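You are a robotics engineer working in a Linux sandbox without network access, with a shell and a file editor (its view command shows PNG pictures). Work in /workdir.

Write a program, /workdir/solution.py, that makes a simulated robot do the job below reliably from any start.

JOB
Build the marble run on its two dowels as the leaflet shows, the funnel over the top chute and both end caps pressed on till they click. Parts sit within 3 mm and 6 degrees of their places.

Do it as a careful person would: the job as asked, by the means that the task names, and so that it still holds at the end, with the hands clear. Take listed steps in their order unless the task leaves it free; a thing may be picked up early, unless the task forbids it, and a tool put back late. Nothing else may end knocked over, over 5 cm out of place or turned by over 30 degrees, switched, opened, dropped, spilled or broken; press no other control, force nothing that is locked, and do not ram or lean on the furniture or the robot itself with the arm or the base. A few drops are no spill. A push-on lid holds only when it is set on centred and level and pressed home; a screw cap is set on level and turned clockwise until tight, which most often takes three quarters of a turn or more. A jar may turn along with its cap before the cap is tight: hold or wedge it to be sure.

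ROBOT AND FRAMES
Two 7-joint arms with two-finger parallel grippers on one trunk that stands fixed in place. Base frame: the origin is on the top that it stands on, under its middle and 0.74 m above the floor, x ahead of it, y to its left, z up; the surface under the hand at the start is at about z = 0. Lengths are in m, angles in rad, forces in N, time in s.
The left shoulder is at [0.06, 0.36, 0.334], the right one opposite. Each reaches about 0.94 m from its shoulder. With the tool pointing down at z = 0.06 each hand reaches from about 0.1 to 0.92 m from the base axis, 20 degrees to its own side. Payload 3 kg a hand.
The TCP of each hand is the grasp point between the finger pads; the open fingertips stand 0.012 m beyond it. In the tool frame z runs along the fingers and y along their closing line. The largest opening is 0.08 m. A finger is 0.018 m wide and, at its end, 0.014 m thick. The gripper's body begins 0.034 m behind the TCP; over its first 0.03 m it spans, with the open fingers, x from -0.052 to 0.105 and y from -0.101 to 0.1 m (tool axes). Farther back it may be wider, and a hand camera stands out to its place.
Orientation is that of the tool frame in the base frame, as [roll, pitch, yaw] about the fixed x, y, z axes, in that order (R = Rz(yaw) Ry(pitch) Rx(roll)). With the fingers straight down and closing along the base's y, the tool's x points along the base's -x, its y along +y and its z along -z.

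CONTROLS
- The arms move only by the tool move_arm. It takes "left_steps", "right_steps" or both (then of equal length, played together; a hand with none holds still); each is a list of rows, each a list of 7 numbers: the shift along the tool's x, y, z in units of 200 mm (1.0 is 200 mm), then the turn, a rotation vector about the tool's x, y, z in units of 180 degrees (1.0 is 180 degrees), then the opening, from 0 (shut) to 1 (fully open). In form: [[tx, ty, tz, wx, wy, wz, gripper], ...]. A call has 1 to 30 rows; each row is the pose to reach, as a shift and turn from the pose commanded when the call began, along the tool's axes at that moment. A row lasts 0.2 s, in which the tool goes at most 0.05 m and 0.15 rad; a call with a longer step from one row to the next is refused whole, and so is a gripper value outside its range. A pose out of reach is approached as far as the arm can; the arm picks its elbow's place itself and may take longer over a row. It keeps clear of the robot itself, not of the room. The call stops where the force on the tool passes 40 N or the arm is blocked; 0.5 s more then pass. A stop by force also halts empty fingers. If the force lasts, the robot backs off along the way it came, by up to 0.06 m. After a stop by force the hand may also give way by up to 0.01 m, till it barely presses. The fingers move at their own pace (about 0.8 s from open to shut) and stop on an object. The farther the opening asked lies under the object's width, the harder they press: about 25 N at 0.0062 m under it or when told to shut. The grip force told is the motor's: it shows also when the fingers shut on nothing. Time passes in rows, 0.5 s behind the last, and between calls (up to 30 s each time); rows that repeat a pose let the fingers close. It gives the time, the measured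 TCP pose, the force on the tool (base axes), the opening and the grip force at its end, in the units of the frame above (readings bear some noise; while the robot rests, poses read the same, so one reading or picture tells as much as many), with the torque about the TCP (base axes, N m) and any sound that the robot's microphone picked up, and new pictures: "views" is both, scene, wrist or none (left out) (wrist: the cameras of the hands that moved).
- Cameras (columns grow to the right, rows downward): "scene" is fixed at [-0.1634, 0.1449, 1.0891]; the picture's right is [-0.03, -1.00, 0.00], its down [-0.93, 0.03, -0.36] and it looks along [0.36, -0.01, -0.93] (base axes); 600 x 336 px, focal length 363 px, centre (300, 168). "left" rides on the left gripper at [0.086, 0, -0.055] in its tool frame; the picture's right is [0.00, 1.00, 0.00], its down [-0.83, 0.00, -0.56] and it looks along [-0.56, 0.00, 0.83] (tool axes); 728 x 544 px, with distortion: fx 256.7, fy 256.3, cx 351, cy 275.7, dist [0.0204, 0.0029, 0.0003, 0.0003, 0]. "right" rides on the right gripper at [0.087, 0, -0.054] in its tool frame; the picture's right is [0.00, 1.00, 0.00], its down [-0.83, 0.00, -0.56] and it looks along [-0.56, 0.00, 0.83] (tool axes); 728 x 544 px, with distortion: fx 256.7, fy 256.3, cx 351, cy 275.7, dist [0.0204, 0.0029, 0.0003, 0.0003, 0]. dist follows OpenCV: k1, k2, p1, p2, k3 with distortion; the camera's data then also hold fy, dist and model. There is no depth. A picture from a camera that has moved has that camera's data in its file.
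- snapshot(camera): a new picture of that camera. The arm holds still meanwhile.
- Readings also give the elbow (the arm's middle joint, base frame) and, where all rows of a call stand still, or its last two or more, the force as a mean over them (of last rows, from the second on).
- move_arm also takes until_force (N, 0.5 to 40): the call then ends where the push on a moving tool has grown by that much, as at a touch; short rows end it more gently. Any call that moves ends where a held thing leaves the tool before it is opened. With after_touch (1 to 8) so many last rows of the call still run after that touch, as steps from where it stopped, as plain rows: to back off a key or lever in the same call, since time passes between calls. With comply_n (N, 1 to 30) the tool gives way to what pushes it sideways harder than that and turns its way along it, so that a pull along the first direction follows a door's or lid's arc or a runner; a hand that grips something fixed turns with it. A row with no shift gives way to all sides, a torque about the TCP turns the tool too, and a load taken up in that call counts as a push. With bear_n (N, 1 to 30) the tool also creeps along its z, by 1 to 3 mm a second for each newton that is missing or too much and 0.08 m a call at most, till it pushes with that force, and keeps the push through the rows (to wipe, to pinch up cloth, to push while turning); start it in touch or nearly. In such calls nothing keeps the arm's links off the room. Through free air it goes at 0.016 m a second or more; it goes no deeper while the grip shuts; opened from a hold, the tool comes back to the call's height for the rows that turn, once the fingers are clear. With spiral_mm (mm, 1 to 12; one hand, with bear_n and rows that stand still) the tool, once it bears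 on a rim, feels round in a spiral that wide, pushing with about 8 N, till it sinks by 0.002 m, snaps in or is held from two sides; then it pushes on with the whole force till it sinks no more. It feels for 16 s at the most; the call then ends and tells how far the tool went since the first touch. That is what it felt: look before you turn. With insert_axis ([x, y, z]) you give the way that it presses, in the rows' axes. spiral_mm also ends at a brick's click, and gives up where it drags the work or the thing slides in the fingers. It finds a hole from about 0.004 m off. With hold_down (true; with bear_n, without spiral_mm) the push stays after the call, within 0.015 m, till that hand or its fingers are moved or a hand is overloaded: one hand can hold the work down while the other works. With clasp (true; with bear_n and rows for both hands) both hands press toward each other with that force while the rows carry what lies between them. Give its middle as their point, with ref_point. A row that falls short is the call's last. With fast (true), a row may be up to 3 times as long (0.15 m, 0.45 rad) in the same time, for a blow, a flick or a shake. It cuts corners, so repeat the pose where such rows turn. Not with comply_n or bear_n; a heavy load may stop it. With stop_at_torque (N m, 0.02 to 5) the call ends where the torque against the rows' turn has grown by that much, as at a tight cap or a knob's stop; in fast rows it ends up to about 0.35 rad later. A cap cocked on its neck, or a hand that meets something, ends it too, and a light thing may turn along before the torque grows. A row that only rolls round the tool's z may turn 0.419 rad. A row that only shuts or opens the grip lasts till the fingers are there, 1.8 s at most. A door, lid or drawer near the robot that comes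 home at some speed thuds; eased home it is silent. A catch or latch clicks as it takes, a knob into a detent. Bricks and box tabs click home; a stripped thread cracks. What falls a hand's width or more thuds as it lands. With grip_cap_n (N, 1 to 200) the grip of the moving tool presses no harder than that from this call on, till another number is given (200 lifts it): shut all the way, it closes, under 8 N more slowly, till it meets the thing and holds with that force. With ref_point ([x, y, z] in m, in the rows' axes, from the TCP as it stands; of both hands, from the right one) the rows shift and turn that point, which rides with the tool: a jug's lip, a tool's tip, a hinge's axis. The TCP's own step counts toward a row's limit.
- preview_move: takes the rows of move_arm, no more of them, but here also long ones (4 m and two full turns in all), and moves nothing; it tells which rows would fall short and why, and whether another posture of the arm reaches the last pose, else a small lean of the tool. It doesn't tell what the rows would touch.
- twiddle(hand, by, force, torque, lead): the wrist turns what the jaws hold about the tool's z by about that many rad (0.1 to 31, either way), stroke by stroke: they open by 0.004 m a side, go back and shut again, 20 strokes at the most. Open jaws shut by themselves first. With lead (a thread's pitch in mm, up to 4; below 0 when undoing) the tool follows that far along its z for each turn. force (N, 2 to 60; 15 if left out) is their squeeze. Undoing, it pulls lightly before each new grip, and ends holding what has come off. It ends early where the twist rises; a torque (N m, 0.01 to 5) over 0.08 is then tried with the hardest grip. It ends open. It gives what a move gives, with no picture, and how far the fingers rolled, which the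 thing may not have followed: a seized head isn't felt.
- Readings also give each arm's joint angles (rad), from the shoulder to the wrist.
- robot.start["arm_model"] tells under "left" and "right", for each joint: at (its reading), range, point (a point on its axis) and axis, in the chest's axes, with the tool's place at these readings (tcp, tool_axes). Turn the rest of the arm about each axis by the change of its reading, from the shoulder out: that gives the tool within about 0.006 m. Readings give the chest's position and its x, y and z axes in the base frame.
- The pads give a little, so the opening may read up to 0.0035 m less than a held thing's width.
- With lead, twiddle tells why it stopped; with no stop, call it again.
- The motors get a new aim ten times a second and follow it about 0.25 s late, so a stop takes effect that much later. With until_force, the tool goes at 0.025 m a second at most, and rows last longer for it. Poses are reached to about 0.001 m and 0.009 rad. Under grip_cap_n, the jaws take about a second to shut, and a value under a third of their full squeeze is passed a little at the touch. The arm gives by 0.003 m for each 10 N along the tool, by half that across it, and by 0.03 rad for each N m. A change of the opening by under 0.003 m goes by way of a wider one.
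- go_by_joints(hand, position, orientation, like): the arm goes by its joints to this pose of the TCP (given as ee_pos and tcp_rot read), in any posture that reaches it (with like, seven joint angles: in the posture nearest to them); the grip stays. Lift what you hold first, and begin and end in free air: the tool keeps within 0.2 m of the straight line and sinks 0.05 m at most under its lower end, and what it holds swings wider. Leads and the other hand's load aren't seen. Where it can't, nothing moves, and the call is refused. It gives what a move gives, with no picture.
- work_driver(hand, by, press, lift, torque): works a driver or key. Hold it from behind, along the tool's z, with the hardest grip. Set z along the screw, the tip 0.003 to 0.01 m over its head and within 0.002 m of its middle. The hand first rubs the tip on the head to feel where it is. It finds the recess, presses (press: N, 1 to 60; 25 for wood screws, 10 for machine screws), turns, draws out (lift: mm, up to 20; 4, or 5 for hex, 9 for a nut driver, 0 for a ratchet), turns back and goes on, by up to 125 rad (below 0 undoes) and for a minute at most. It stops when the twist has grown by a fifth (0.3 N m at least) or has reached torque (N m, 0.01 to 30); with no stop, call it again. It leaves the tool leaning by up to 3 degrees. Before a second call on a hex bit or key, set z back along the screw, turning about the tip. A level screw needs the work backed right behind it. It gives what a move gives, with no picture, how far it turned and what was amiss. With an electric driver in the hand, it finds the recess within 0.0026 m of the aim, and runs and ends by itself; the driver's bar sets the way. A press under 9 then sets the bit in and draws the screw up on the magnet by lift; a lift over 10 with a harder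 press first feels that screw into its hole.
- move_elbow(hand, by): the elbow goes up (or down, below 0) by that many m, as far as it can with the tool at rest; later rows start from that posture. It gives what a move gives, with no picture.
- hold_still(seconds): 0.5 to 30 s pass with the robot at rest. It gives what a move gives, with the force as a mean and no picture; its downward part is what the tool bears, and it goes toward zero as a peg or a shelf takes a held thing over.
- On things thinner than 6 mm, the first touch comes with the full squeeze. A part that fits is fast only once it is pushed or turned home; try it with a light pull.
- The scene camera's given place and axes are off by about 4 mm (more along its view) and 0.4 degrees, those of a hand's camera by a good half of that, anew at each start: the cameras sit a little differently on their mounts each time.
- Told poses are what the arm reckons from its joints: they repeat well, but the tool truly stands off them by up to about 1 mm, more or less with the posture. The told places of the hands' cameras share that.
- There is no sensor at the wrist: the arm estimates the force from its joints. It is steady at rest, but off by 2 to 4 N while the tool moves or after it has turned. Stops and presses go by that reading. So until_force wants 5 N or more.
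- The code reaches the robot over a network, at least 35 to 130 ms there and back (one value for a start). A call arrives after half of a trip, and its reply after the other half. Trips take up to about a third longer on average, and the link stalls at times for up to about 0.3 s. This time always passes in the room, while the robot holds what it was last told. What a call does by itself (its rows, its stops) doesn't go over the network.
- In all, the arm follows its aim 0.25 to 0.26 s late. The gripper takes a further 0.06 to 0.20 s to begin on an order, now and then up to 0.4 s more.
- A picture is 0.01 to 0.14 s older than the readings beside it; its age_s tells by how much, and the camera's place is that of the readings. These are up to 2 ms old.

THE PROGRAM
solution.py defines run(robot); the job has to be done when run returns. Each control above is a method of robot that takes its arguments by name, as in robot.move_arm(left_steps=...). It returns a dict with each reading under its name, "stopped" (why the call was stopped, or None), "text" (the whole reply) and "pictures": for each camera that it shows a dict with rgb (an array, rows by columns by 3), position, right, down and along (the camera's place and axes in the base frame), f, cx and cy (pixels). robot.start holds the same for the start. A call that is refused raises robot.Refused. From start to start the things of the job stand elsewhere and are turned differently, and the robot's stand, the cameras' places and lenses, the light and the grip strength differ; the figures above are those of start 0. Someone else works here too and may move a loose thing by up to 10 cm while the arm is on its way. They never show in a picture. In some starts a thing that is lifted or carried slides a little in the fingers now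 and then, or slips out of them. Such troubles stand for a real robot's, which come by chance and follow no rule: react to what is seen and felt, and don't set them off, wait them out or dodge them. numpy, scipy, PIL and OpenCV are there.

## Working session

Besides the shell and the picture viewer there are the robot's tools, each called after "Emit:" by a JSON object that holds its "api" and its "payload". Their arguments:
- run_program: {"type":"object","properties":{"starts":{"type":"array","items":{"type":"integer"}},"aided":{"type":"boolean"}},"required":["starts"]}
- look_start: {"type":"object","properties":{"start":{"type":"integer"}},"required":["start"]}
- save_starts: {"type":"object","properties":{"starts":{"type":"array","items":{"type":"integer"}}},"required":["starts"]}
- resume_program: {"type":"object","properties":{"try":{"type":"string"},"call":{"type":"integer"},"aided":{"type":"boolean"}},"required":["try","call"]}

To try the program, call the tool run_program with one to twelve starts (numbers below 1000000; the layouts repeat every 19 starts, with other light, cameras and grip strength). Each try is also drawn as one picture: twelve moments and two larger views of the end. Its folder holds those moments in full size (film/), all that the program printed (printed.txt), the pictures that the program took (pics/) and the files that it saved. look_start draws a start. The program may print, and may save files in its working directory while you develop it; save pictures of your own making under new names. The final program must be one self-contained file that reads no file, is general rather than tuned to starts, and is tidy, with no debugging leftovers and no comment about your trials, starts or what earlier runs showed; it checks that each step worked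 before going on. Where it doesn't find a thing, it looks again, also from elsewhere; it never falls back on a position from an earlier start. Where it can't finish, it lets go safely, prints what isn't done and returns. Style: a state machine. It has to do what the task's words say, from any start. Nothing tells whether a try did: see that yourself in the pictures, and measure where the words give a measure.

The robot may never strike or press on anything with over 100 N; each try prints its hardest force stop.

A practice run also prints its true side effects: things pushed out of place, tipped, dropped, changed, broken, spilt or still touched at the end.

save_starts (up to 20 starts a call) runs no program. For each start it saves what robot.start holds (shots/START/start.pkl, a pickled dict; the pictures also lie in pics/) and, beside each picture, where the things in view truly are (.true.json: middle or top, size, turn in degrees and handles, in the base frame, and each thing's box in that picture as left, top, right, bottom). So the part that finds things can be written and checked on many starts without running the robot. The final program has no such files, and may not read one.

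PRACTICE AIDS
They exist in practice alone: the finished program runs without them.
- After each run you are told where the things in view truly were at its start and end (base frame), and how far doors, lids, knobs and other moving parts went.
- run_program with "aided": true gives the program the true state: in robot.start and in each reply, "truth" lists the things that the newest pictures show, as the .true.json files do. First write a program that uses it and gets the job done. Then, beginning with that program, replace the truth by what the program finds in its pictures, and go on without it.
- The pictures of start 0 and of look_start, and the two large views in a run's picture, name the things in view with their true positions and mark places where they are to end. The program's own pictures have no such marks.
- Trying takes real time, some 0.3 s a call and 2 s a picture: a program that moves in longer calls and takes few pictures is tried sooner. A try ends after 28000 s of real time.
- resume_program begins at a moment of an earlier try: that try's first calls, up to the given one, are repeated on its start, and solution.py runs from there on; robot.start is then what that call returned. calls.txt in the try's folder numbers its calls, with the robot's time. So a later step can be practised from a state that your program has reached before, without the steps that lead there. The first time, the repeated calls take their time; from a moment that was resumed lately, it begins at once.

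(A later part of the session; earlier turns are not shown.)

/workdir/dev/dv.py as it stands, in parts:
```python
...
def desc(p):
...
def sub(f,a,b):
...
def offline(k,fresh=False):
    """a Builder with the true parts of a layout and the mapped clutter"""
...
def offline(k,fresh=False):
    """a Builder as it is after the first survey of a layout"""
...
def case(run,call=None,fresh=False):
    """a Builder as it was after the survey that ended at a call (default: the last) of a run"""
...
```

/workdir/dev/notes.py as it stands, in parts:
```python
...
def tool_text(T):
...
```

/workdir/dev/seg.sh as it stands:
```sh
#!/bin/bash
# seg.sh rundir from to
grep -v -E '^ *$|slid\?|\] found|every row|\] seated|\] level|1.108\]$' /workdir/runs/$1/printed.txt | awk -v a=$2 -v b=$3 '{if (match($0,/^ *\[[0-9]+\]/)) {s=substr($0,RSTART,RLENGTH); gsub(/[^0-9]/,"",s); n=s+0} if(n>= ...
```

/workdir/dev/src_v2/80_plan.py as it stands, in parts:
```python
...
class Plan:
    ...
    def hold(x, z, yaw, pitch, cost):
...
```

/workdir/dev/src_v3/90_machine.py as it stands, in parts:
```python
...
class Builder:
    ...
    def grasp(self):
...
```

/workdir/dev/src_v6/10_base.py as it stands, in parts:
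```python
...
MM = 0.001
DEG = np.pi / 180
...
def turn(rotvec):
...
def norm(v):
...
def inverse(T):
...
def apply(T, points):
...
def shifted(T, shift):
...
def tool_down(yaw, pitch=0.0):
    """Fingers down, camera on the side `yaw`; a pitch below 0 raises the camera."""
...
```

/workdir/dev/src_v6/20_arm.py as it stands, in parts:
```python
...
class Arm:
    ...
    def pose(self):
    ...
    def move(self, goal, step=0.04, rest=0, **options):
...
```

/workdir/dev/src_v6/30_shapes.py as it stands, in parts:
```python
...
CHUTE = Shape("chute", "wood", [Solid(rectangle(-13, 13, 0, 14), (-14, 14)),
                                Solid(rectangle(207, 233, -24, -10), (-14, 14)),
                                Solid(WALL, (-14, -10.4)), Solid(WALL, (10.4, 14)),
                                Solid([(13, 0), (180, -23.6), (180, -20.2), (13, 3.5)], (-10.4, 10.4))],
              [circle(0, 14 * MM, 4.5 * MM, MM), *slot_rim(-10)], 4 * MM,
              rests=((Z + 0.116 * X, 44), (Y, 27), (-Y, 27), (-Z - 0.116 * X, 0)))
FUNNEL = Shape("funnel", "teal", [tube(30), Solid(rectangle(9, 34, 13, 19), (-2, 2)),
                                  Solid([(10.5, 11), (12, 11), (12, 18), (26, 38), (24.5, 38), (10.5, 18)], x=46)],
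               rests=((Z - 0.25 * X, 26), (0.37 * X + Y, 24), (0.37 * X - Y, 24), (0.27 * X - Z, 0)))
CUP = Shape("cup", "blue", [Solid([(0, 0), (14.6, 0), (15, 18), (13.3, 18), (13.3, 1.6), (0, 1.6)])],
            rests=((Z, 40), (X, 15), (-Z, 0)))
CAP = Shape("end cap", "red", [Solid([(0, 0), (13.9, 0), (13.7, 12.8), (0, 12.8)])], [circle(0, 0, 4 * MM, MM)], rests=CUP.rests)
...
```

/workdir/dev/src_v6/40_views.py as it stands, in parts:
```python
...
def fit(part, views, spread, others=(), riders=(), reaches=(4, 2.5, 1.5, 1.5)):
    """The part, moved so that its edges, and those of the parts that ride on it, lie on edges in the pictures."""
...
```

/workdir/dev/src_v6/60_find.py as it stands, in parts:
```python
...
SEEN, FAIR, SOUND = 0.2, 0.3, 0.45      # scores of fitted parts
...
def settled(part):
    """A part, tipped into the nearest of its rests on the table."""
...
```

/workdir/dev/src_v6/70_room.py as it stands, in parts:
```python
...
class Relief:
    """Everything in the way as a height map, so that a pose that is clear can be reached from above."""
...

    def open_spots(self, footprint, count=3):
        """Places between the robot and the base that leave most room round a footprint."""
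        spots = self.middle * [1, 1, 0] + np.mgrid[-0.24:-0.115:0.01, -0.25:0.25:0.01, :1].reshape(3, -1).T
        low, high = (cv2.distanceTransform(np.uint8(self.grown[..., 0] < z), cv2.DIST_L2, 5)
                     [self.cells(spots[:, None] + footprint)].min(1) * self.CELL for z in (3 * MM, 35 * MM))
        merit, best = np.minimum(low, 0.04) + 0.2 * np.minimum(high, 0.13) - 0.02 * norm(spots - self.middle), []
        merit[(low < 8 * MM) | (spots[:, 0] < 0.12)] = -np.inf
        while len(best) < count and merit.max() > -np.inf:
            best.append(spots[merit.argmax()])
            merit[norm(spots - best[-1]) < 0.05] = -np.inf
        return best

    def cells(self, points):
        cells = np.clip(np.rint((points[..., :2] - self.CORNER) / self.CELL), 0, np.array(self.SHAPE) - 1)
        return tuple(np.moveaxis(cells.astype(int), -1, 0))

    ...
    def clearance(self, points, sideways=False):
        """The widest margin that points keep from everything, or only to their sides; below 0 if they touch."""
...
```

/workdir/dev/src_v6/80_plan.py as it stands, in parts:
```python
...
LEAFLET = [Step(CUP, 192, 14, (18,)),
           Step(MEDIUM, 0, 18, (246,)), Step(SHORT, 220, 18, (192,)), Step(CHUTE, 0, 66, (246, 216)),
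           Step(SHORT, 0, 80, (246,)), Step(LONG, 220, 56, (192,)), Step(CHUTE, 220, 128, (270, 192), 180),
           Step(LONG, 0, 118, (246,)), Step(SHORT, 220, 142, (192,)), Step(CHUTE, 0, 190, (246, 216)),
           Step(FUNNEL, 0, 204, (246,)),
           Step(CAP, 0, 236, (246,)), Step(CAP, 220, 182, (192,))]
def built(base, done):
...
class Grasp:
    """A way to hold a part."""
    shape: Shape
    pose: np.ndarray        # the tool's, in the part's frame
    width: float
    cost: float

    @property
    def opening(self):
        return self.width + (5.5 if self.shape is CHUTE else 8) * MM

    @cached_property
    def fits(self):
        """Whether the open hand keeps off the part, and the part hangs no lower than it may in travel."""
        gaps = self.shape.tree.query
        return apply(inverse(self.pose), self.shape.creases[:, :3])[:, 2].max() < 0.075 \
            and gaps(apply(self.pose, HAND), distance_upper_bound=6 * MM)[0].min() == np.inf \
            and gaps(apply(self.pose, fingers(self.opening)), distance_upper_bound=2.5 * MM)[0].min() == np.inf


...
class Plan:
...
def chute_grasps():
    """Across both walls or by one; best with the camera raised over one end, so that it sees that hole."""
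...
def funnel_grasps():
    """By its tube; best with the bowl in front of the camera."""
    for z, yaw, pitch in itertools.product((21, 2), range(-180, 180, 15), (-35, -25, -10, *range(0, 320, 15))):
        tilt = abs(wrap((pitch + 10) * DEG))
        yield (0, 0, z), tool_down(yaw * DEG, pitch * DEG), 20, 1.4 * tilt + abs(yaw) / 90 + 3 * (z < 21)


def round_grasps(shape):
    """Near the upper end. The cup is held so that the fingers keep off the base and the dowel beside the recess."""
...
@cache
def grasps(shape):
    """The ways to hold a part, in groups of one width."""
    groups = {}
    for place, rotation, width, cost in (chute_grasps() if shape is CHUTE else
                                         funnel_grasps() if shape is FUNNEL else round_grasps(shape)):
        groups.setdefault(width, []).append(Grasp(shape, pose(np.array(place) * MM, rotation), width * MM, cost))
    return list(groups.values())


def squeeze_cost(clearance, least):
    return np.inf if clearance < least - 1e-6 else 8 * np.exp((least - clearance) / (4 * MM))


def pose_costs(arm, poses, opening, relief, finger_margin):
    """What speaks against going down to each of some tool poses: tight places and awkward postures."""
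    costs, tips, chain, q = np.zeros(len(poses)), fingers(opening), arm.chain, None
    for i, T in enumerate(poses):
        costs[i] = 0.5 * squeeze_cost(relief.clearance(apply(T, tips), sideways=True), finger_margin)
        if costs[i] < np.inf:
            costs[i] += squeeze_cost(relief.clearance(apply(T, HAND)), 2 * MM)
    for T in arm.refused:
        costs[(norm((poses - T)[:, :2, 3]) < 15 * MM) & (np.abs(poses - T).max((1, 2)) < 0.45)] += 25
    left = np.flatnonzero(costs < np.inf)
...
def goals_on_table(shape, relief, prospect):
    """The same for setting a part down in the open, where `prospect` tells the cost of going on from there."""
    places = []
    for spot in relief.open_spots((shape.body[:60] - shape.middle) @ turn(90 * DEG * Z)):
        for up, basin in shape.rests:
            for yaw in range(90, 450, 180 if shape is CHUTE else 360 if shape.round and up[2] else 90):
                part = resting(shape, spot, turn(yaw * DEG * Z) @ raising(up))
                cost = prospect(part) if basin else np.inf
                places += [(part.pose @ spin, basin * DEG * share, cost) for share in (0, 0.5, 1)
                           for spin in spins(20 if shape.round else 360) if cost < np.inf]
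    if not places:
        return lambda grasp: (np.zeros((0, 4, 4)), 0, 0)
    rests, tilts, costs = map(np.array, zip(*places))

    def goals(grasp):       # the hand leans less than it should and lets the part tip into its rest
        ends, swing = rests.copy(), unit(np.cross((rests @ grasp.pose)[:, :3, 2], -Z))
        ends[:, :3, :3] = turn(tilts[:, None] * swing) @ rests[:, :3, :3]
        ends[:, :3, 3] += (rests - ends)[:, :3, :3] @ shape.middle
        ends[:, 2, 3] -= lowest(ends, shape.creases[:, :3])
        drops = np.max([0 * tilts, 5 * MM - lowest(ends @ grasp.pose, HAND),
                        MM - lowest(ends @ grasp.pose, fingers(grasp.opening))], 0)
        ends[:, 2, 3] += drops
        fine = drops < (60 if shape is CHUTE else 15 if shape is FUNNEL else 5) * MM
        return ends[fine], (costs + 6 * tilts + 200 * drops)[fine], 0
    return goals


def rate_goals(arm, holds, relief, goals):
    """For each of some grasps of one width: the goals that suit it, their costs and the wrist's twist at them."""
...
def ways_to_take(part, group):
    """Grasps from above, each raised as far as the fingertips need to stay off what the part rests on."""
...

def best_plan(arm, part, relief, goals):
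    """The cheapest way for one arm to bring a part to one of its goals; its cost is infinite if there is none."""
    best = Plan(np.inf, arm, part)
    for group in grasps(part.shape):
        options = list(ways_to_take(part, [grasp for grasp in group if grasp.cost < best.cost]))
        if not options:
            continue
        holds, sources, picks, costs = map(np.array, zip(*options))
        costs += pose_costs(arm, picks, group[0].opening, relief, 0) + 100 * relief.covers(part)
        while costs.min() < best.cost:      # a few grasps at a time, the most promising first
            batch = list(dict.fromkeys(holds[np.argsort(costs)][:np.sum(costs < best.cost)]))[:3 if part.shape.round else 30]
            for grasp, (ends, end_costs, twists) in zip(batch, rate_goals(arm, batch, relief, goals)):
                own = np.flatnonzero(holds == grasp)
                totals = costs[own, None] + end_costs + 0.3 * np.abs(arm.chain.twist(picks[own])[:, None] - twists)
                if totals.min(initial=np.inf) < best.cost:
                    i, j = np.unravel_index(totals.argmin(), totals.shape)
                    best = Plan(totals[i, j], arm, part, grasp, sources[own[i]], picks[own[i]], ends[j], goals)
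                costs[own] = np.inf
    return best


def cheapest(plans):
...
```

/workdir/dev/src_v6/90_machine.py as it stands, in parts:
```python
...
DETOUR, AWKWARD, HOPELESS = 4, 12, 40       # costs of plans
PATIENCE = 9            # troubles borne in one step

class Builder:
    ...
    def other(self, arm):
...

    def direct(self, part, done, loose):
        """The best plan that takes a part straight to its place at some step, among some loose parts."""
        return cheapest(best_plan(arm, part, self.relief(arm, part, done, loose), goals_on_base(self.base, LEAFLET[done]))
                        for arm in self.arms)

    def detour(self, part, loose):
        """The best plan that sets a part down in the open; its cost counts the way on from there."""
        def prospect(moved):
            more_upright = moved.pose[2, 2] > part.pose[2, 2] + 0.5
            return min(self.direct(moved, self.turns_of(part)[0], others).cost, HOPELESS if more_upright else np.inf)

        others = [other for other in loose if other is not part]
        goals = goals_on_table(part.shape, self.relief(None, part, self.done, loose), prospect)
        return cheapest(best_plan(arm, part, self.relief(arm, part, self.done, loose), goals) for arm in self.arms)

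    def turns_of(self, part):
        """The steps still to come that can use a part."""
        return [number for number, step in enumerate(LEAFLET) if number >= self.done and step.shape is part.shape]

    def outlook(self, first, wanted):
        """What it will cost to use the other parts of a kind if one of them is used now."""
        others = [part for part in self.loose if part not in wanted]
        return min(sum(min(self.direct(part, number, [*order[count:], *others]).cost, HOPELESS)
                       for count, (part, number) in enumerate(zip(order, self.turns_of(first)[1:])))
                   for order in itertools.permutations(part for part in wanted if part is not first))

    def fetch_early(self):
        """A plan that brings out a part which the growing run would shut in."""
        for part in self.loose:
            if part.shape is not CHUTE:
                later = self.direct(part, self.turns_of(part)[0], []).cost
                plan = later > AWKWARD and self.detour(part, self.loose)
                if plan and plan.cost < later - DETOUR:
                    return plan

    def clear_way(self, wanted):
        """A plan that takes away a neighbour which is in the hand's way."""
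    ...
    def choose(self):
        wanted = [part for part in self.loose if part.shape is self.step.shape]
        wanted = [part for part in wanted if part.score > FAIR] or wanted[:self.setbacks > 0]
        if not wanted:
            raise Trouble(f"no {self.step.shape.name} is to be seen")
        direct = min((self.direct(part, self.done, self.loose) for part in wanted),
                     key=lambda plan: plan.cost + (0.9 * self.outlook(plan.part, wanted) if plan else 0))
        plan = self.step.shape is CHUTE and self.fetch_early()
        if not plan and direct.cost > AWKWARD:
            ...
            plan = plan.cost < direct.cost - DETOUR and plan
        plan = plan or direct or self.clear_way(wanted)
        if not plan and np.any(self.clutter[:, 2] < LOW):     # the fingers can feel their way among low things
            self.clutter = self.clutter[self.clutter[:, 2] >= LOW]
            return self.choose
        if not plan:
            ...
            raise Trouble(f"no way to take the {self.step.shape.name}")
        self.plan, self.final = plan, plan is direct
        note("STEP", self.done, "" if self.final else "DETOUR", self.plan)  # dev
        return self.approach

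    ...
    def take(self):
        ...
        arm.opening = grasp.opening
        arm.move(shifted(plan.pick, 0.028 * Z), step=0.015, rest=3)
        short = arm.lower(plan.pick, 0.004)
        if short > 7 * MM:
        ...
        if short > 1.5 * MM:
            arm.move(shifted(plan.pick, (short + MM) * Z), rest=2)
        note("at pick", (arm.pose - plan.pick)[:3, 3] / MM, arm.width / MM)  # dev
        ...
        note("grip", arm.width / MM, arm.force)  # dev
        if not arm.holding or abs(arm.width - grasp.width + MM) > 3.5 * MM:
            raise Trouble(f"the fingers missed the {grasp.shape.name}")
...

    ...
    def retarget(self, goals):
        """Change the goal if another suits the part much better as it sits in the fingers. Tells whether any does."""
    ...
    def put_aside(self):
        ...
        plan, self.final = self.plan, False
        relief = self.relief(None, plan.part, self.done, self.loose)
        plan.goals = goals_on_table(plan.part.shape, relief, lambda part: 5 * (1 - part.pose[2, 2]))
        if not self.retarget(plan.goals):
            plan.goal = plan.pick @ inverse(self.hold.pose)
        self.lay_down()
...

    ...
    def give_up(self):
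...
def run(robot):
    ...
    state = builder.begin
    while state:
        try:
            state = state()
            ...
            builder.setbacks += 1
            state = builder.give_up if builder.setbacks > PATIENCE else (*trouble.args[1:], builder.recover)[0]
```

```bash
cd /workdir/dev && sed -i 's/_say(p)/dv._say(p)/' t38.py && python - <<'E'
from dv import sub
f='src/70_room.py'
s=open(f).read(); a=s.index('    def open_spots'); b=s.index('    def cells')
s=s[:a]+'''    def open_spots(self, footprint, count=4):
        """Places between the robot and the base that leave most room for a footprint, the hand and the arm."""
        spots = self.middle * [1, 1, 0] + np.mgrid[-0.24:-0.115:0.01, -0.5:0.25:0.01, :1].reshape(3, -1).T
        low, high, tall = (cv2.distanceTransform(np.uint8(self.grown[..., 0] < z), cv2.DIST_L2, 5)
                           [self.cells(spots[:, None] + footprint)].min(1) * self.CELL for z in (0.003, 0.035, 0.3))
        merit = np.minimum(low, 0.04) + 0.2 * (np.minimum(high, 0.13) + np.minimum(tall, 0.24))
        merit, best = merit - 0.02 * norm(spots - self.middle), []
        merit[(low < 8 * MM) | (spots[:, 0] < 0.12) | (spots[:, 1] < -0.3)] = -np.inf
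        while len(best) < count and merit.max() > -np.inf:
            best.append(spots[merit.argmax()])
            merit[norm(spots - best[-1]) < 0.07] = -np.inf
        return best

'''+s[b:]
open(f,'w').write(s)
f='src/30_shapes.py'
sub(f,'(-Z - 0.116 * X, 0)','(-Z - 0.116 * X, 35)'); sub(f,'(0.27 * X - Z, 0)','(0.27 * X - Z, 35)'); sub(f,'(-Z, 0))','(-Z, 40))')
f='src/80_plan.py'
sub(f,'''                cost = prospect(part) if basin else np.inf
''','''                cost = prospect(part)
''')
sub(f,'''    cost: float

    @property
    def opening(self):
        return self.width + (5.5 if self.shape is CHUTE else 8) * MM
''','''    cost: float
    rough: bool = False     # the part may turn as the fingers close

    @property
    def opening(self):
        return self.width + (5.5 if self.shape is CHUTE and not self.rough else 8) * MM
''')
sub(f,'''@cache
def grasps(shape):
    """The ways to hold a part, in groups of one width."""
    groups = {}
    for place, rotation, width, cost in (chute_grasps() if shape is CHUTE else
                                         funnel_grasps() if shape is FUNNEL else round_grasps(shape)):
        groups.setdefault(width, []).append(Grasp(shape, pose(np.array(place) * MM, rotation), width * MM, cost))
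    return list(groups.values())
''','''@cache
def grasps(shape):
    """The ways to hold a part by faces that the pads fit."""
    ways = chute_grasps() if shape is CHUTE else funnel_grasps() if shape is FUNNEL else round_grasps(shape)
    return [Grasp(shape, pose(np.array(place) * MM, rotation), width * MM, cost) for place, rotation, width, cost in ways]


def rough_grasps(part):
    """Any pinch from above, however the part lies."""
    shape, skin = part.shape, part.skin
    for spot, yaw, pitch in itertools.product([shape.middle] if shape.round else shape.body[:14], range(0, 360, 15),
                                              [0] if shape.round else (-25, 0, 25)):
        tool = pose(apply(part.pose, spot), tool_down(yaw * DEG, pitch * DEG))
        slab = apply(inverse(tool), skin)
        slab = slab[np.abs(slab[:, 0]) < 9.5 * MM]
        left, right = (slab[side * slab[:, 1] > np.max(side * slab[:, 1]) - MM].mean(0) for side in (-1, 1))
        width, middle = 4 * MM * np.ceil(np.ptp(slab[:, 1]) / (4 * MM)), (left + right) / 2
        if width < 73 * MM and abs(middle[0]) < 4 * MM:
            lever = norm((apply(tool, middle) - apply(part.pose, shape.body.mean(0)))[:2])
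            cost = (width / 15 + lever / 25 + norm((right - left)[::2]) / 4) / MM
            yield Grasp(shape, inverse(part.pose) @ tool @ pose(middle), width, cost, rough=True)
''')
sub(f,'''def best_plan(arm, part, relief, goals):
    """The cheapest way for one arm to bring a part to one of its goals; its cost is infinite if there is none."""
    best = Plan(np.inf, arm, part)
    for group in grasps(part.shape):
        options = list(ways_to_take(part, [grasp for grasp in group if grasp.cost < best.cost]))
''','''def best_plan(arm, part, relief, goals, rough=False):
    """The cheapest way for one arm to bring a part to one of its goals; its cost is infinite if there is none."""
    best, choice = Plan(np.inf, arm, part), list(rough_grasps(part)) if rough else grasps(part.shape)
    for width in dict.fromkeys(grasp.width for grasp in choice):
        group = [grasp for grasp in choice if grasp.width == width and grasp.cost < best.cost]
        options = list(ways_to_take(part, group))
''')
sub(f,'(60 if shape is CHUTE else 15 if shape is FUNNEL else 5)','(5 if shape.round else 60)')
f='src/90_machine.py'
s=open(f).read(); a=s.index('    def detour'); b=s.index('    def turns_of')
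s=s[:a]+'''    def detour(self, part, loose):
        """The best plan that sets a part down in the open; its cost counts the way on from there."""
        def prospect(moved):
            gain = moved.pose[2, 2] - part.pose[2, 2]       # in uprightness
            onward = self.direct(moved, self.turns_of(part)[0], others).cost if gain > -0.5 else np.inf
            return min(onward, HOPELESS if gain > 0.5 else np.inf)

        others = [other for other in loose if other is not part]
        goals = goals_on_table(part.shape, self.relief(None, part, self.done, loose), prospect)
        return cheapest(best_plan(arm, part, self.relief(arm, part, self.done, loose), goals) for arm in self.arms)

    def anywhere(self, part):
        """Goals in the open for a part, in any of its rests."""
        relief = self.relief(None, part, self.done, self.loose)
        return goals_on_table(part.shape, relief, lambda moved: 5 * (1 - moved.pose[2, 2]))

    def salvage(self, part):
        """A plan that brings a part out into the open by any hold."""
        goals = self.anywhere(part)
        return cheapest(best_plan(arm, part, self.relief(arm, part, self.done, self.loose), goals, rough=True)
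                        for arm in self.arms)

'''+s[b:]
open(f,'w').write(s)
sub(f,'''        relief = self.relief(None, plan.part, self.done, self.loose)
        plan.goals = goals_on_table(plan.part.shape, relief, lambda part: 5 * (1 - part.pose[2, 2]))
        if not self.retarget(plan.goals):
''','''        if not self.retarget(self.anywhere(plan.part)):
''')
sub(f,'plan = plan or direct or self.clear_way(wanted)\n','plan = plan or direct or self.clear_way(wanted) or cheapest(map(self.salvage, wanted))\n')
E
time N=3 ./two.sh t38.py 100 93 95 109 87:30 84 85 87:309 101
```

```text
== 100 done 10
  10 DETOUR left funnel cost 9.4 w32 pick [227 -86  22] yaw 120 pitch 0 grasp [40  0 25] yaw 255 pitch -68 to [239 -87  24] yaw 157 pitch -2 roll 0 -> [ 90. -20. 160.] drop 0 19s
  10 DETOUR left funnel cost 8.7 w32 pick [239 -87  26] yaw 165 pitch -0 grasp [40  2 24] yaw 70 pitch 72 to [239 -87  26] yaw 165 pitch 0 roll 0 -> [ 90. -20. 160.] drop 0 17s
  10 DETOUR left funnel cost 8.7 w32 pick [239 -87  26] yaw 165 pitch -0 grasp [40  2 24] yaw 70 pitch 72 to [239 -87  26] yaw 165 pitch 0 roll 0 -> [ 90. -20. 160.] drop 0 17s
== 93 done 10
  10 DETOUR left funnel cost 14.8 w36 pick [386 262  21] yaw 60 pitch -0 grasp [ 0  0 15] yaw 151 pitch -12 to [202 -47  20] yaw 94 pitch 16 roll 0 -> [-74.  -2. -73.] drop 3 15s
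  10 DETOUR left funnel cost 8.7 w28 pick [220 -74  25] yaw 105 pitch 0 grasp [33 -4 25] yaw 110 pitch -72 to [220 -74  25] yaw 105 pitch -0 roll 0 -> [-90. -20. -70.] drop 0 21s
  10 DETOUR left funnel cost 8.7 w28 pick [220 -74  25] yaw 105 pitch 0 grasp [33 -4 25] yaw 110 pitch -72 to [220 -74  25] yaw 105 pitch -0 roll 0 -> [-90. -20. -70.] drop 0 20s
== 95 done 10
  10 DETOUR right funnel cost 9.8 w48 pick [368  85 213] yaw 300 pitch -0 grasp [42  1 31] yaw 52 pitch -41 to [250  22  25] yaw 308 pitch -12 roll 0 -> [-27.  13. -96.] drop 1 11s
  10  right funnel cost 4.5 w20 pick [245  65  24] yaw 299 pitch -13 grasp [ 0  0 21] yaw 30 pitch -25 to [365 206 225] yaw 300 pitch -25 roll -7  0s
== 109 done 8
<sys>:0: UserWarning: Gimbal lock detected. Setting third angle to zero since it is not possible to uniquely determine all angles.
  8 DETOUR left short spacer cost 14.4 w28 pick [470  82  17] yaw 180 pitch -20 grasp [-7 -3 12] yaw 181 pitch 71 to [ 220 -114   20] yaw 175 pitch -0 roll -2 -> [90. 90.  0.] drop 3 20s
  8  left short spacer cost 5.6 w20 pick [ 223 -117   17] yaw 90 pitch -30 grasp [ 7  0 15] yaw 0 pitch 60 to [ 367 -113  185] yaw 14 pitch 60 roll -0  0s
== 87:30 done 0
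  0 DETOUR left cup cost 12.0 w30 pick [481 390  18] yaw 170 pitch -0 grasp [-2  0 18] yaw 0 pitch -0 to [ 194 -156   18] yaw 50 pitch 0 roll -0 -> [-0.  0. 50.] drop -0 4s
  0  left cup cost 10.5 w30 pick [ 197 -153   20] yaw 240 pitch -29 grasp [-2  0 20] yaw 0 pitch -29 to [367 265  34] yaw 233 pitch -29 roll 0  1s
== 84 done 9
  9 DETOUR left chute cost 19.5 w24 pick [391 267  28] yaw 120 pitch -0 grasp [212  -6 -15] yaw 317 pitch 34 to [209 -33  22] yaw 83 pitch 2 roll 0 -> [-77.   2.  90.] drop 0 20s
  9 DETOUR left chute cost 18.5 w20 pick [ 197 -130   24] yaw 82 pitch -18 grasp [116 -10  -4] yaw 270 pitch 59 to [216  28  55] yaw 250 pitch 1 roll -0 -> [-42.   8. -90.] drop 10 13s
  9  right chute cost 0.4 w28 pick [225  28  19] yaw 270 pitch -27 grasp [117   0   3] yaw 0 pitch -20 to [365  38 193] yaw 270 pitch -20 roll 0  7s
== 85 done 9
  9 DETOUR right chute cost 28.7 w52 pick [436 126  18] yaw 150 pitch -0 grasp [190   0 -13] yaw 216 pitch 18 to [125 175  24] yaw 304 pitch 10 roll -0 -> [-22.  -5.  92.] drop 9 7s
  9  left chute cost 14.0 w28 pick [124 101  18] yaw 90 pitch -17 grasp [117   0   2] yaw 0 pitch -10 to [314  88 192] yaw 270 pitch -10 roll -0  4s
== 87:309 done 3
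  3  left chute cost 13.7 w4 pick [284 626  45] yaw 344 pitch -20 grasp [103 -12   9] yaw 180 pitch -20 to [353 352  75] yaw 90 pitch -20 roll 1  18s
== 101 done 10
  10 DETOUR right funnel cost 10.7 w48 pick [ 226 -131   26] yaw 270 pitch -25 grasp [41 -1 29] yaw 103 pitch -103 to [150 132  25] yaw 269 pitch -17 roll 0 -> [ -90.  -20. -160.] drop 0 17s
  10 DETOUR right funnel cost 11.3 w32 pick [179 159  16] yaw 195 pitch -25 grasp [ 4 -5 15] yaw 290 pitch 52 to [179 159  21] yaw 195 pitch -25 roll 0 -> [ -90.  -20. -160.] drop 4 17s
  10 DETOUR right funnel cost 11.3 w32 pick [179 159  16] yaw 195 pitch -25 grasp [ 4 -5 15] yaw 290 pitch 52 to [179 159  21] yaw 195 pitch -25 roll 0 -> [ -90.  -20. -160.] drop 4 17s
real	2m27.097s
user	4m24.943s
sys	0m0.867s
```

```bash
cd /workdir/dev && cat > x.py <<'E'
from dv import *
import dv; dv.note=lambda *a:None
for z in (2,0,-2):
  for yaw in (60,75,90,105,120):
    print(z,yaw,[p for p in range(-135,136,15) if Grasp(FUNNEL,pose(z*MM*Z,tool_down(yaw*DEG,p*DEG)),.02,0).fits])
b=case('87','309')
for p in b.loose:
    if p.shape is CHUTE: print(desc(p),[round(b.direct(p,n,[]).cost,1) for n in (3,6,9)],b.direct(p,3,b.loose).cost)
E
python x.py; grep "^\[309\] found chute" ../runs/024_start87/printed.txt; W=150 ./seg.sh 024_start87 503 530
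```

```text
2 60 [-75, -60, 120]
2 75 []
2 90 []
2 105 []
2 120 [-120, 60, 75]
0 60 [-90, -75, -60, 120, 135]
0 75 [-90, -75, -60, 105, 120]
0 90 [-105, -90, -75, 75, 90, 105]
0 105 [-120, -105, 60, 75, 90]
0 120 [-135, -120, 60, 75, 90]
-2 60 [-135, -105, -90, -75, -60, 120, 135]
-2 75 [-105, -90, -75, -60, 90, 105, 120, 135]
-2 90 [-120, -105, -90, -75, 75, 90, 105, 120]
-2 105 [-135, -120, -105, -90, 60, 75, 90, 105]
-2 120 [-135, -120, 60, 75, 90, 105, 135]
chute         [351.1 549.7  36.7] [  0.1   0.2 164.9] 0.61 [np.float64(9.8), np.float64(4.3), np.float64(4.2)] 18.570712951173995
chute         [319.  385.3  19.5] [ 0.2 -6.6 28.1] 0.55 [inf, inf, np.float64(24.2)] inf
chute         [379.9 586.3  36.9] [  0.6   0.2 164.4] 0.54 [np.float64(4.9), np.float64(3.2), np.float64(3.1)] 13.706962622180358
[309] found chute [244.9 578.4  34.3] [  0.1   0.2 164.9] sc 0.61 <err [0.9 0.4 0.3] y165 t0>
[309] found chute [415.6 436.9  30.1] [ 0.2 -6.6 28.1] sc 0.55 <err [0.6 0.9 0.1] y28 t6>
[309] found chute [273.9 615.8  34.5] [  0.6   0.2 164.4] sc 0.54 <err [ 0.9 -0.2  0.5] y164 t0>
[503] verify short spacer [365.  234.8 154.4] [  0.   0. -90.] sc 0.70 <err [ 0.  -0.2  0.4] y147 t0>
[503] STEP 9  left chute cost 24.2 w28 pick [473 467  34] yaw 208 pitch -13 grasp [175   0  -5] yaw 180 pitch -20 to [365 280 185] yaw 90 pitch -20
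[510] close chute [415.1 436.4  29.5] [ 0.8 -6.8 28.1] sc 0.66 <err [ 0.1  0.4 -0.5] y28 t6> [-0.8 -0.2 -0.5]
[512] at pick [-0.3 -0.2 -0.1] 33.80
[513] grip 27.00 [ 1.5  1.4 -1.5]
[513] pinched chute [415.  436.6  29.8] [ 0.7 -6.6 27.9] sc 0.70 <err [ 0.   0.6 -0.2] y28 t6>
[514] vantages 1.52 [ -60. -120.   60.  120.]
  [515] move_arm heard: thud, thud, thud, thud
[517] in hand chute [425.1 465.9 284.2] [  0.2  -1.4 -89.8] sc 0.70 <err [ 0.1 -0.1  0.2] y-90 t2> [-0.8  0.1 -4.1] [ 0.3 -1.3  0.1] 27.00
[517] retarget 1.18
[517] base base [366.1 345.9 123. ] [  0.   -0.  -90.1] sc 0.65 <err [1.1 0.9 0. ] y-90 t0> [ 0.9  1.  -0.1]
[521] entry 0.57 [-0.1  0.2  0.6] [ 2.  -0.2  1.9]
[522] in hand chute [365.8 346.2 237.4] [  0.3  -0.2 -90.2] sc 0.69 <err [0.8 0.2 0.4] y-90 t0> [-0.1 -0.4 -0.6] [ 0.  -0.2  0. ] 27.00
[525] entry 0.27 [-0.2 -0.1  0.3] [0.6 0.4 0. ]
[526] in hand chute [366.  345.3 207.3] [  0.4   0.1 -90.2] sc 0.65 <err [0.  0.3 0.3] y-90 t0> [0.6 0.  0.7] [ 0.1  0.3 -0. ] 27.00
[527] down 0.04 [-0.2 -0.1  0. ] [ 1.1  2.  -0.7]
  [528] move_arm heard: thud
[529] verify chute [365.6 346.  187.8] [  0.    0.  -90.1] sc 0.15 <err [  0.6   0.  123.8] y-90 t0>
[530] verify chute [365.9 346.  187.7] [  0.   -0.  -90.1] sc 0.15 <err [  0.9   0.  123.7] y-90 t0>
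Trouble: the chute is not to be seen at its place
```

```bash
cd /workdir/dev && python - <<'E'
from dv import sub
f='src/80_plan.py'
sub(f,'itertools.product((21, 2), range','itertools.product((21, -2), range')
f='src/90_machine.py'
sub(f,'''among some loose parts."""
''','''among some loose parts."""
        if done > self.done and self.intrudes(part):
            return Plan(np.inf)
''')
sub(f,'''    def direct(self''','''    def intrudes(self, part):
        """Whether a part lies where the run is going to be."""
        run = Relief(np.vstack([other.skin for other in built(self.base, len(LEAFLET))]), self.base)
        return run.clearance(part.skin, sideways=True) < 2 * MM

    def direct(self''')
sub(f,'''            if part.shape is not CHUTE:
                later = self.direct(part, self.turns_of(part)[0], []).cost
                plan = later > AWKWARD and self.detour(part, self.loose)
                if plan and plan.cost < later - DETOUR:
                    return plan
''','''            turns, bearable = (3, HOPELESS) if part.shape is CHUTE else (1, AWKWARD)
            later = min(self.direct(part, number, []).cost for number in self.turns_of(part)[:turns])
            if later > bearable and part.score > FAIR:
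                plan = self.detour(part, self.loose) or later == np.inf and self.salvage(part)
                if plan and plan.cost < later - DETOUR:
                    return plan
''')
sub(f,'''        self.plan, self.final = plan, plan is direct
''','''        self.plan, self.final = plan, plan is direct
        self.setbacks += not self.final
''')
sub(f,'''        arm.move(shifted(plan.pick, 0.028 * Z), step=0.015, rest=3)
''','''        up = Z - plan.pick[2, 1] * plan.pick[:3, 1]     # along the pads
        arm.move(shifted(plan.pick, 0.03 * up), step=0.015, rest=3)
''')
sub(f,'(short + MM) * Z), rest=2)','(short + MM) * up), rest=2)')
sub(f,'''or abs(arm.width - grasp.width + MM) > 3.5 * MM:''','''or abs(arm.width - grasp.width + MM) > 3.5 * MM and not grasp.rough:''')
sub(f,'''    while state:
''','''    while state and builder.setbacks <= PATIENCE:
''')
sub(f,'''            state = builder.give_up if builder.setbacks > PATIENCE else (*trouble.args[1:], builder.recover)[0]
''','''            state = (*trouble.args[1:], builder.recover)[0]
    if state:
        builder.give_up()
''')
sub(f,'PATIENCE = 9            # troubles borne in one step','PATIENCE = 14           # troubles and detours borne in one step')
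E
time N=3 ./two.sh t38.py 100 93 87:309 101
```

```text
== 100 done 10
  10 DETOUR left funnel cost 9.4 w32 pick [227 -86  22] yaw 120 pitch 0 grasp [40  0 25] yaw 255 pitch -68 to [239 -87  24] yaw 157 pitch -2 roll 0 -> [ 90. -20. 160.] drop 0 21s
  10 DETOUR left funnel cost 8.7 w32 pick [239 -87  26] yaw 165 pitch -0 grasp [40  2 24] yaw 70 pitch 72 to [239 -87  26] yaw 165 pitch 0 roll 0 -> [ 90. -20. 160.] drop 0 19s
  10 DETOUR left funnel cost 8.7 w32 pick [239 -87  26] yaw 165 pitch -0 grasp [40  2 24] yaw 70 pitch 72 to [239 -87  26] yaw 165 pitch 0 roll 0 -> [ 90. -20. 160.] drop 0 19s
== 93 done 10
  10 DETOUR left funnel cost 14.8 w36 pick [386 262  21] yaw 60 pitch -0 grasp [ 0  0 15] yaw 151 pitch -12 to [202 -47  20] yaw 94 pitch 16 roll 0 -> [-74.  -2. -73.] drop 3 16s
  10 DETOUR right funnel cost 28.1 w20 pick [185 -55  16] yaw 20 pitch 0 grasp [ 2 -6 -2] yaw 105 pitch -90 to [246 -64  42] yaw 279 pitch -67 roll 5 -> [-25.   6. 175.] drop 38 7s
  10  left funnel cost 3.5 w20 pick [244 -75  24] yaw 165 pitch 4 grasp [ 0  0 21] yaw 345 pitch -10 to [365 155 225] yaw 255 pitch -10 roll 4  0s
== 87:309 done 3
  3 DETOUR left chute cost 44.6 w4 pick [456 445  40] yaw 208 pitch -18 grasp [150 -12   3] yaw 180 pitch -25 to [ 158 -103  128] yaw 270 pitch 26 roll 0 -> [ -0. -51.  90.] drop 0 7s
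  3 DETOUR left end cap cost 10.3 w28 pick [483 446  16] yaw 180 pitch -14 grasp [ 0  0 15] yaw 0 pitch -14 to [ 206 -155   17] yaw 90 pitch -14 roll -0 -> [ 0.  0. 90.] drop 2 21s
  3  left chute cost 13.7 w4 pick [284 626  45] yaw 344 pitch -20 grasp [103 -12   9] yaw 180 pitch -20 to [353 352  75] yaw 90 pitch -20 roll 1  19s
== 101 done 10
  10 DETOUR right funnel cost 10.7 w48 pick [ 226 -131   26] yaw 270 pitch -25 grasp [41 -1 29] yaw 103 pitch -103 to [150 132  25] yaw 269 pitch -17 roll 0 -> [ -90.  -20. -160.] drop 0 18s
  10 DETOUR right funnel cost 34.3 w20 pick [175 175  16] yaw 290 pitch 0 grasp [ 2 -6 -2] yaw 105 pitch -90 to [217 -83  42] yaw 279 pitch -67 roll 5 -> [-25.   6. 175.] drop 38 7s
  10  left funnel cost 3.2 w20 pick [215 -95  24] yaw 165 pitch 4 grasp [ 0  0 21] yaw 345 pitch -10 to [365 155 225] yaw 255 pitch -10 roll 4  0s
real	1m24.064s
user	2m34.147s
sys	0m1.606s
```

```bash
cd /workdir/dev && python - <<'E'
from dv import sub
f='src/80_plan.py'
sub(f,'''        fine = drops < (5 if shape.round else 60) * MM
        return ends[fine], (costs + 6 * tilts + 200 * drops)[fine], 0
''','''        falls = (ends - rests)[:, 2] @ np.r_[shape.middle, 1]
        fine = drops < 5 * MM if shape.round else falls < 60 * MM
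        return ends[fine], (costs + 6 * tilts + 200 * falls)[fine], 0
''')
E
cat > x.py <<'E'
from dv import *
import dv; dv.note=lambda *a:None
b=case('100'); p=[p for p in b.loose if p.shape is FUNNEL][0]; print(desc(p))
for part in (p,settled(p)):
  for g,s,T,c in ways_to_take(part,grasps(FUNNEL)):
    print(tool_text(g.pose),'|',tool_text(T),round(c,1),[pose_costs(a,T[None],g.opening,b.relief(a,p,10,b.loose),0) for a in b.arms])
E
python x.py; cat > t39.py <<'E'
from dv import *
import dv,sys; dv.note=lambda *a:None
for k in map(int,sys.argv[1:]):
    b=offline(k)
    for n in range(3):
        c=[p for p in b.loose if p.shape is LEAFLET[n].shape]; b.loose.remove(c[0])
    b.done=3; p=[p for p in b.loose if p.shape is CHUTE][0]; goals=b.anywhere(p); g=sorted(grasps(CHUTE),key=lambda g:g.cost+(g.width!=.028)+9*(g.pose[2,2]>0))[:2]
    print(k,[[round(float(c.min(initial=np.inf)),1) for e,c,t in rate_goals(a,g,b.relief(a,p,3,b.loose),goals)] for a in b.arms],np.unique(np.round((goals(g[0])[0][::3]@np.r_[CHUTE.middle,1])[:,:2]/MM),axis=0).astype(int).tolist(),flush=True)
E
./two.sh t39.py $(seq 0 18)
```

```text
funnel        [ 227.6 -131.1    9.1] [ 89.8 -18.6 123.3] 0.47
[ 0  0 -2] yaw 255 pitch -90 | [ 226 -132   15] yaw 33 pitch -0 7.6 [array([0.5]), array([inf])]
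[ 0  0 -2] yaw 75 pitch 90 | [ 226 -132   15] yaw 213 pitch 0 7.8 [array([0.9]), array([8.94])]
[ 0  0 -2] yaw 255 pitch -90 | [ 226 -132   16] yaw 33 pitch 0 7.7 [array([1.18]), array([inf])]
[ 0  0 -2] yaw 75 pitch 90 | [ 226 -132   16] yaw 213 pitch -0 7.8 [array([1.54]), array([9.58])]
0 [[1.5, 0.5], [0.1, 0.2]] [[155, -55], [165, 45], [195, 175], [205, 105]]
1 [[3.9, 2.0], [0.4, 1.2]] [[145, -65], [175, 5], [175, 75], [175, 155]]
2 [[0.6, 0.4], [0.1, 0.5]] [[125, 135], [175, 195], [195, 125], [205, 45]]
3 [[9.2, inf], [inf, 1.8]] [[144, -134], [144, 76], [154, -64], [164, 6]]
4 [[0.6, 2.5], [0.3, 0.2]] [[125, 125], [145, -185], [175, -295], [245, 5]]
5 [[11.6, 1.7], [0.5, 10.6]] [[125, -4], [185, 156], [215, -34], [225, 36]]
6 [[0.6, 0.3], [0.3, 1.3]] [[125, -15], [135, 65], [145, -115], [245, 85]]
7 [[2.5, 5.7], [4.1, 4.1]] [[125, -25], [155, 105], [165, 35], [165, 175]]
8 [[12.9, 1.7], [0.2, 5.0]] [[126, 103], [176, 233], [196, 153], [206, 83]]
9 [[5.3, 2.3], [2.6, 1.7]] [[125, -95], [125, -25], [125, 95], [195, 95]]
10 [[0.2, 1.2], [0.4, 0.4]] [[175, -25], [185, 75], [195, -95], [215, 165]]
11 [[inf, inf], [inf, 1.5]] [[123, -55], [143, -125], [213, 435], [223, 335]]
12 [[4.3, 1.1], [0.4, 1.3]] [[175, -85], [175, -15], [175, 65], [185, 135]]
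13 [[2.6, 5.7], [inf, 4.1]] [[155, -65], [155, 35], [155, 105], [165, -135]]
14 [[0.6, 0.5], [0.9, 0.3]] [[145, -125], [165, -55], [195, 55], [225, -15]]
15 [[0.2, 0.2], [0.1, 0.2]] [[174, 85], [204, -35], [234, 35], [244, 105]]
16 [[24.6, 9.7], [23.4, 9.7]] [[135, 105], [145, -105], [145, 35], [155, -35]]
17 [[4.5, inf], [9.3, inf]] [[135, -75], [145, -5], [145, 85], [155, 155]]
18 [[14.3, 13.0], [11.2, 4.0]] [[125, -14], [125, 56], [145, -114], [225, 106]]
```

```bash
cd /workdir/dev && python - <<'E'
from dv import sub
f='src/80_plan.py'
sub(f,'''    for spot in relief.open_spots((shape.body[:60] - shape.middle) @ turn(90 * DEG * Z)):
        for up, basin in shape.rests:
            for yaw in range(90, 450, 180 if shape is CHUTE else 360 if shape.round and up[2] else 90):
''','''    for bearing in (90, 0) if shape is CHUTE else (90,):
        spots = relief.open_spots((shape.body[:60] - shape.middle) @ turn(bearing * DEG * Z))
        for spot, (up, basin) in itertools.product(spots, shape.rests):
            for yaw in bearing + np.arange(0, 360, 180 if shape is CHUTE else 45 if shape is FUNNEL else 360 if up[2] else 90):
''')
f='src/70_room.py'
sub(f,'''count=4):
        """Places between the robot and the base that leave most room for a footprint, the hand and the arm."""
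        spots = self.middle * [1, 1, 0] + np.mgrid[-0.24:-0.115:0.01, -0.5:0.25:0.01, :1].reshape(3, -1).T
''','''count=5):
        """Places on the table that leave most room for a footprint, the hand and the arm."""
        spots = self.middle * [1, 1, 0] + np.mgrid[-0.24:0.1:0.01, -0.5:0.28:0.01, :1].reshape(3, -1).T
''')
sub(f,'''np.minimum(tall, 0.24))''','''np.minimum(tall, 0.28))''')
sub(f,'''(spots[:, 0] < 0.12)''','''(spots[:, 0] + footprint[:, 0].min() < 0.1)''')
f='src/90_machine.py'
sub(f,'self.relief(None, part, self.done, loose), prospect','self.relief(None, part, len(LEAFLET), loose), prospect')
sub(f,'relief = self.relief(None, part, self.done, self.loose)','relief = self.relief(None, part, len(LEAFLET), self.loose)')
E
./two.sh t39.py $(seq 0 18); time N=3 ./two.sh t38.py 100 93 87:309 101
```

```text
0 [[1.5, 0.5], [0.1, 0.2]] [[135, 115], [155, -55], [165, 45], [195, 175], [205, 105], [295, -215], [395, -215]]
1 [[3.0, 2.0], [0.4, 1.2]] [[145, -65], [175, 5], [175, 75], [175, 155], [275, 15]]
2 [[0.6, 0.4], [0.1, 0.5]] [[125, 135], [175, 195], [195, 125], [205, 45], [285, 15]]
3 [[3.1, 5.0], [11.2, 12.0]] [[144, 76], [154, -64], [164, 6], [244, 36], [264, 336], [454, 616]]
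4 [[3.0, 2.5], [2.7, 3.0]] [[125, 125], [175, -295], [255, -265], [275, 15], [325, -265], [395, -265], [445, 5], [445, 115]]
5 [[0.8, 0.6], [0.5, 10.5]] [[125, -4], [185, 156], [215, -34], [215, 56], [285, 16]]
6 [[0.8, 0.6], [1.5, 7.5]] [[125, -15], [135, 65], [235, 215], [265, 85], [285, 15], [305, 215], [335, -255], [375, 215], [405, -265], [445, 105]]
7 [[2.5, 5.7], [4.1, 4.1]] [[125, -25], [155, 105], [165, 35], [165, 175], [235, -265], [275, 205], [285, 15], [305, -265], [375, -265], [375, 205]]
8 [[2.7, 1.7], [0.2, 3.6]] [[126, 103], [176, 233], [196, 153], [206, 83], [236, -267], [276, 43], [316, -267], [386, -267]]
9 [[5.0, 2.3], [2.6, 1.7]] [[115, -25], [115, 95], [125, -95], [195, 95], [395, 85]]
10 [[2.0, 1.7], [0.4, 0.4]] [[175, -25], [185, 75], [215, 165], [235, -265], [285, 45], [325, -265], [395, -265], [445, 45]]
11 [[11.3, 10.6], [inf, 1.5]] [[143, -125], [283, 335], [443, 465], [443, 535], [453, 605]]
12 [[11.6, 1.1], [0.4, 1.3]] [[175, -15], [175, 65], [185, 135], [285, 5], [455, 45]]
13 [[2.6, 3.0], [2.6, 2.9]] [[155, -65], [155, 35], [155, 105], [275, 45], [395, 215], [445, 55]]
14 [[0.9, 1.3], [0.9, 0.3]] [[165, -95], [195, 55], [215, -25], [285, -5], [445, -25]]
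15 [[0.2, 0.2], [0.1, 0.2]] [[174, 85], [204, -35], [234, 35], [244, 105], [244, 215], [274, -265], [314, 215], [384, 215], [454, 315]]
16 [[11.2, 9.7], [11.2, 9.7]] [[135, 105], [145, -105], [145, 35], [155, -35], [255, -75], [315, 415], [325, -75], [385, 415], [395, -65], [455, 515]]
17 [[4.5, 10.9], [9.3, 10.6]] [[135, -75], [145, -5], [145, 85], [155, 155], [235, 215], [285, 65], [305, 215], [375, 215]]
18 [[19.6, 11.1], [11.6, 4.0]] [[125, -14], [125, 56], [145, -114], [375, 206], [445, 26], [445, 96]]
== 100 done 10
  10 DETOUR left funnel cost 27.7 w20 pick [ 226 -132   15] yaw 33 pitch -0 grasp [ 2  6 -2] yaw 255 pitch -90 to [ 216 -121   43] yaw 126 pitch -67 roll -4 -> [  25.    6. -130.] drop 38 16s
  10  left funnel cost 3.1 w20 pick [ 206 -114   24] yaw 196 pitch 2 grasp [ 0  0 21] yaw 330 pitch -10 to [364 105 224] yaw 240 pitch -10 roll 7  0s
== 93 done 10
  10 DETOUR left funnel cost 13.9 w36 pick [386 262  21] yaw 60 pitch -0 grasp [ 0  0 15] yaw 151 pitch -12 to [218   6  20] yaw 274 pitch 16 roll 0 -> [-74.  -2. 107.] drop 3 38s
  10 DETOUR left funnel cost 27.4 w20 pick [235  15  16] yaw 200 pitch -0 grasp [ 2 -6 -2] yaw 105 pitch -90 to [173  23  42] yaw 99 pitch -67 roll 5 -> [-25.   6.  -5.] drop 38 18s
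  10  right funnel cost 3.0 w20 pick [175  35  24] yaw 0 pitch 14 grasp [ 0  0 21] yaw 0 pitch 0 to [365 155 225] yaw 270 pitch -0 roll 0  0s
== 87:309 done 3
  3 DETOUR left chute cost 20.3 w28 pick [473 468  34] yaw 208 pitch -13 grasp [175   0  -5] yaw 180 pitch -20 to [456 680  18] yaw 270 pitch -13 roll 0 -> [ 0. -7. 90.] drop 0 7s
  3 DETOUR left end cap cost 9.7 w28 pick [483 446  16] yaw 180 pitch -14 grasp [ 0  0 15] yaw 0 pitch -14 to [ 196 -155   17] yaw 90 pitch -14 roll -0 -> [ 0.  0. 90.] drop 2 22s
  3  left chute cost 13.7 w4 pick [284 626  45] yaw 344 pitch -20 grasp [103 -12   9] yaw 180 pitch -20 to [353 352  75] yaw 90 pitch -20 roll 1  22s
== 101 done 10
  10 DETOUR right funnel cost 10.7 w48 pick [ 226 -131   26] yaw 270 pitch -25 grasp [41 -1 29] yaw 103 pitch -103 to [150 132  25] yaw 269 pitch -17 roll 0 -> [ -90.  -20. -160.] drop 0 40s
  10 DETOUR right funnel cost 30.3 w20 pick [175 175  16] yaw 290 pitch 0 grasp [ 2 -6 -2] yaw 105 pitch -90 to [184 129  54] yaw 237 pitch -80 roll 5 -> [-13.  10. 132.] drop 52 16s
  10  right funnel cost 3.8 w20 pick [176 124  24] yaw 135 pitch -21 grasp [ 0  0 21] yaw 0 pitch -35 to [365 155 225] yaw 270 pitch -35 roll -0  0s
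real	1m48.678s
user	2m59.130s
sys	0m1.593s
```

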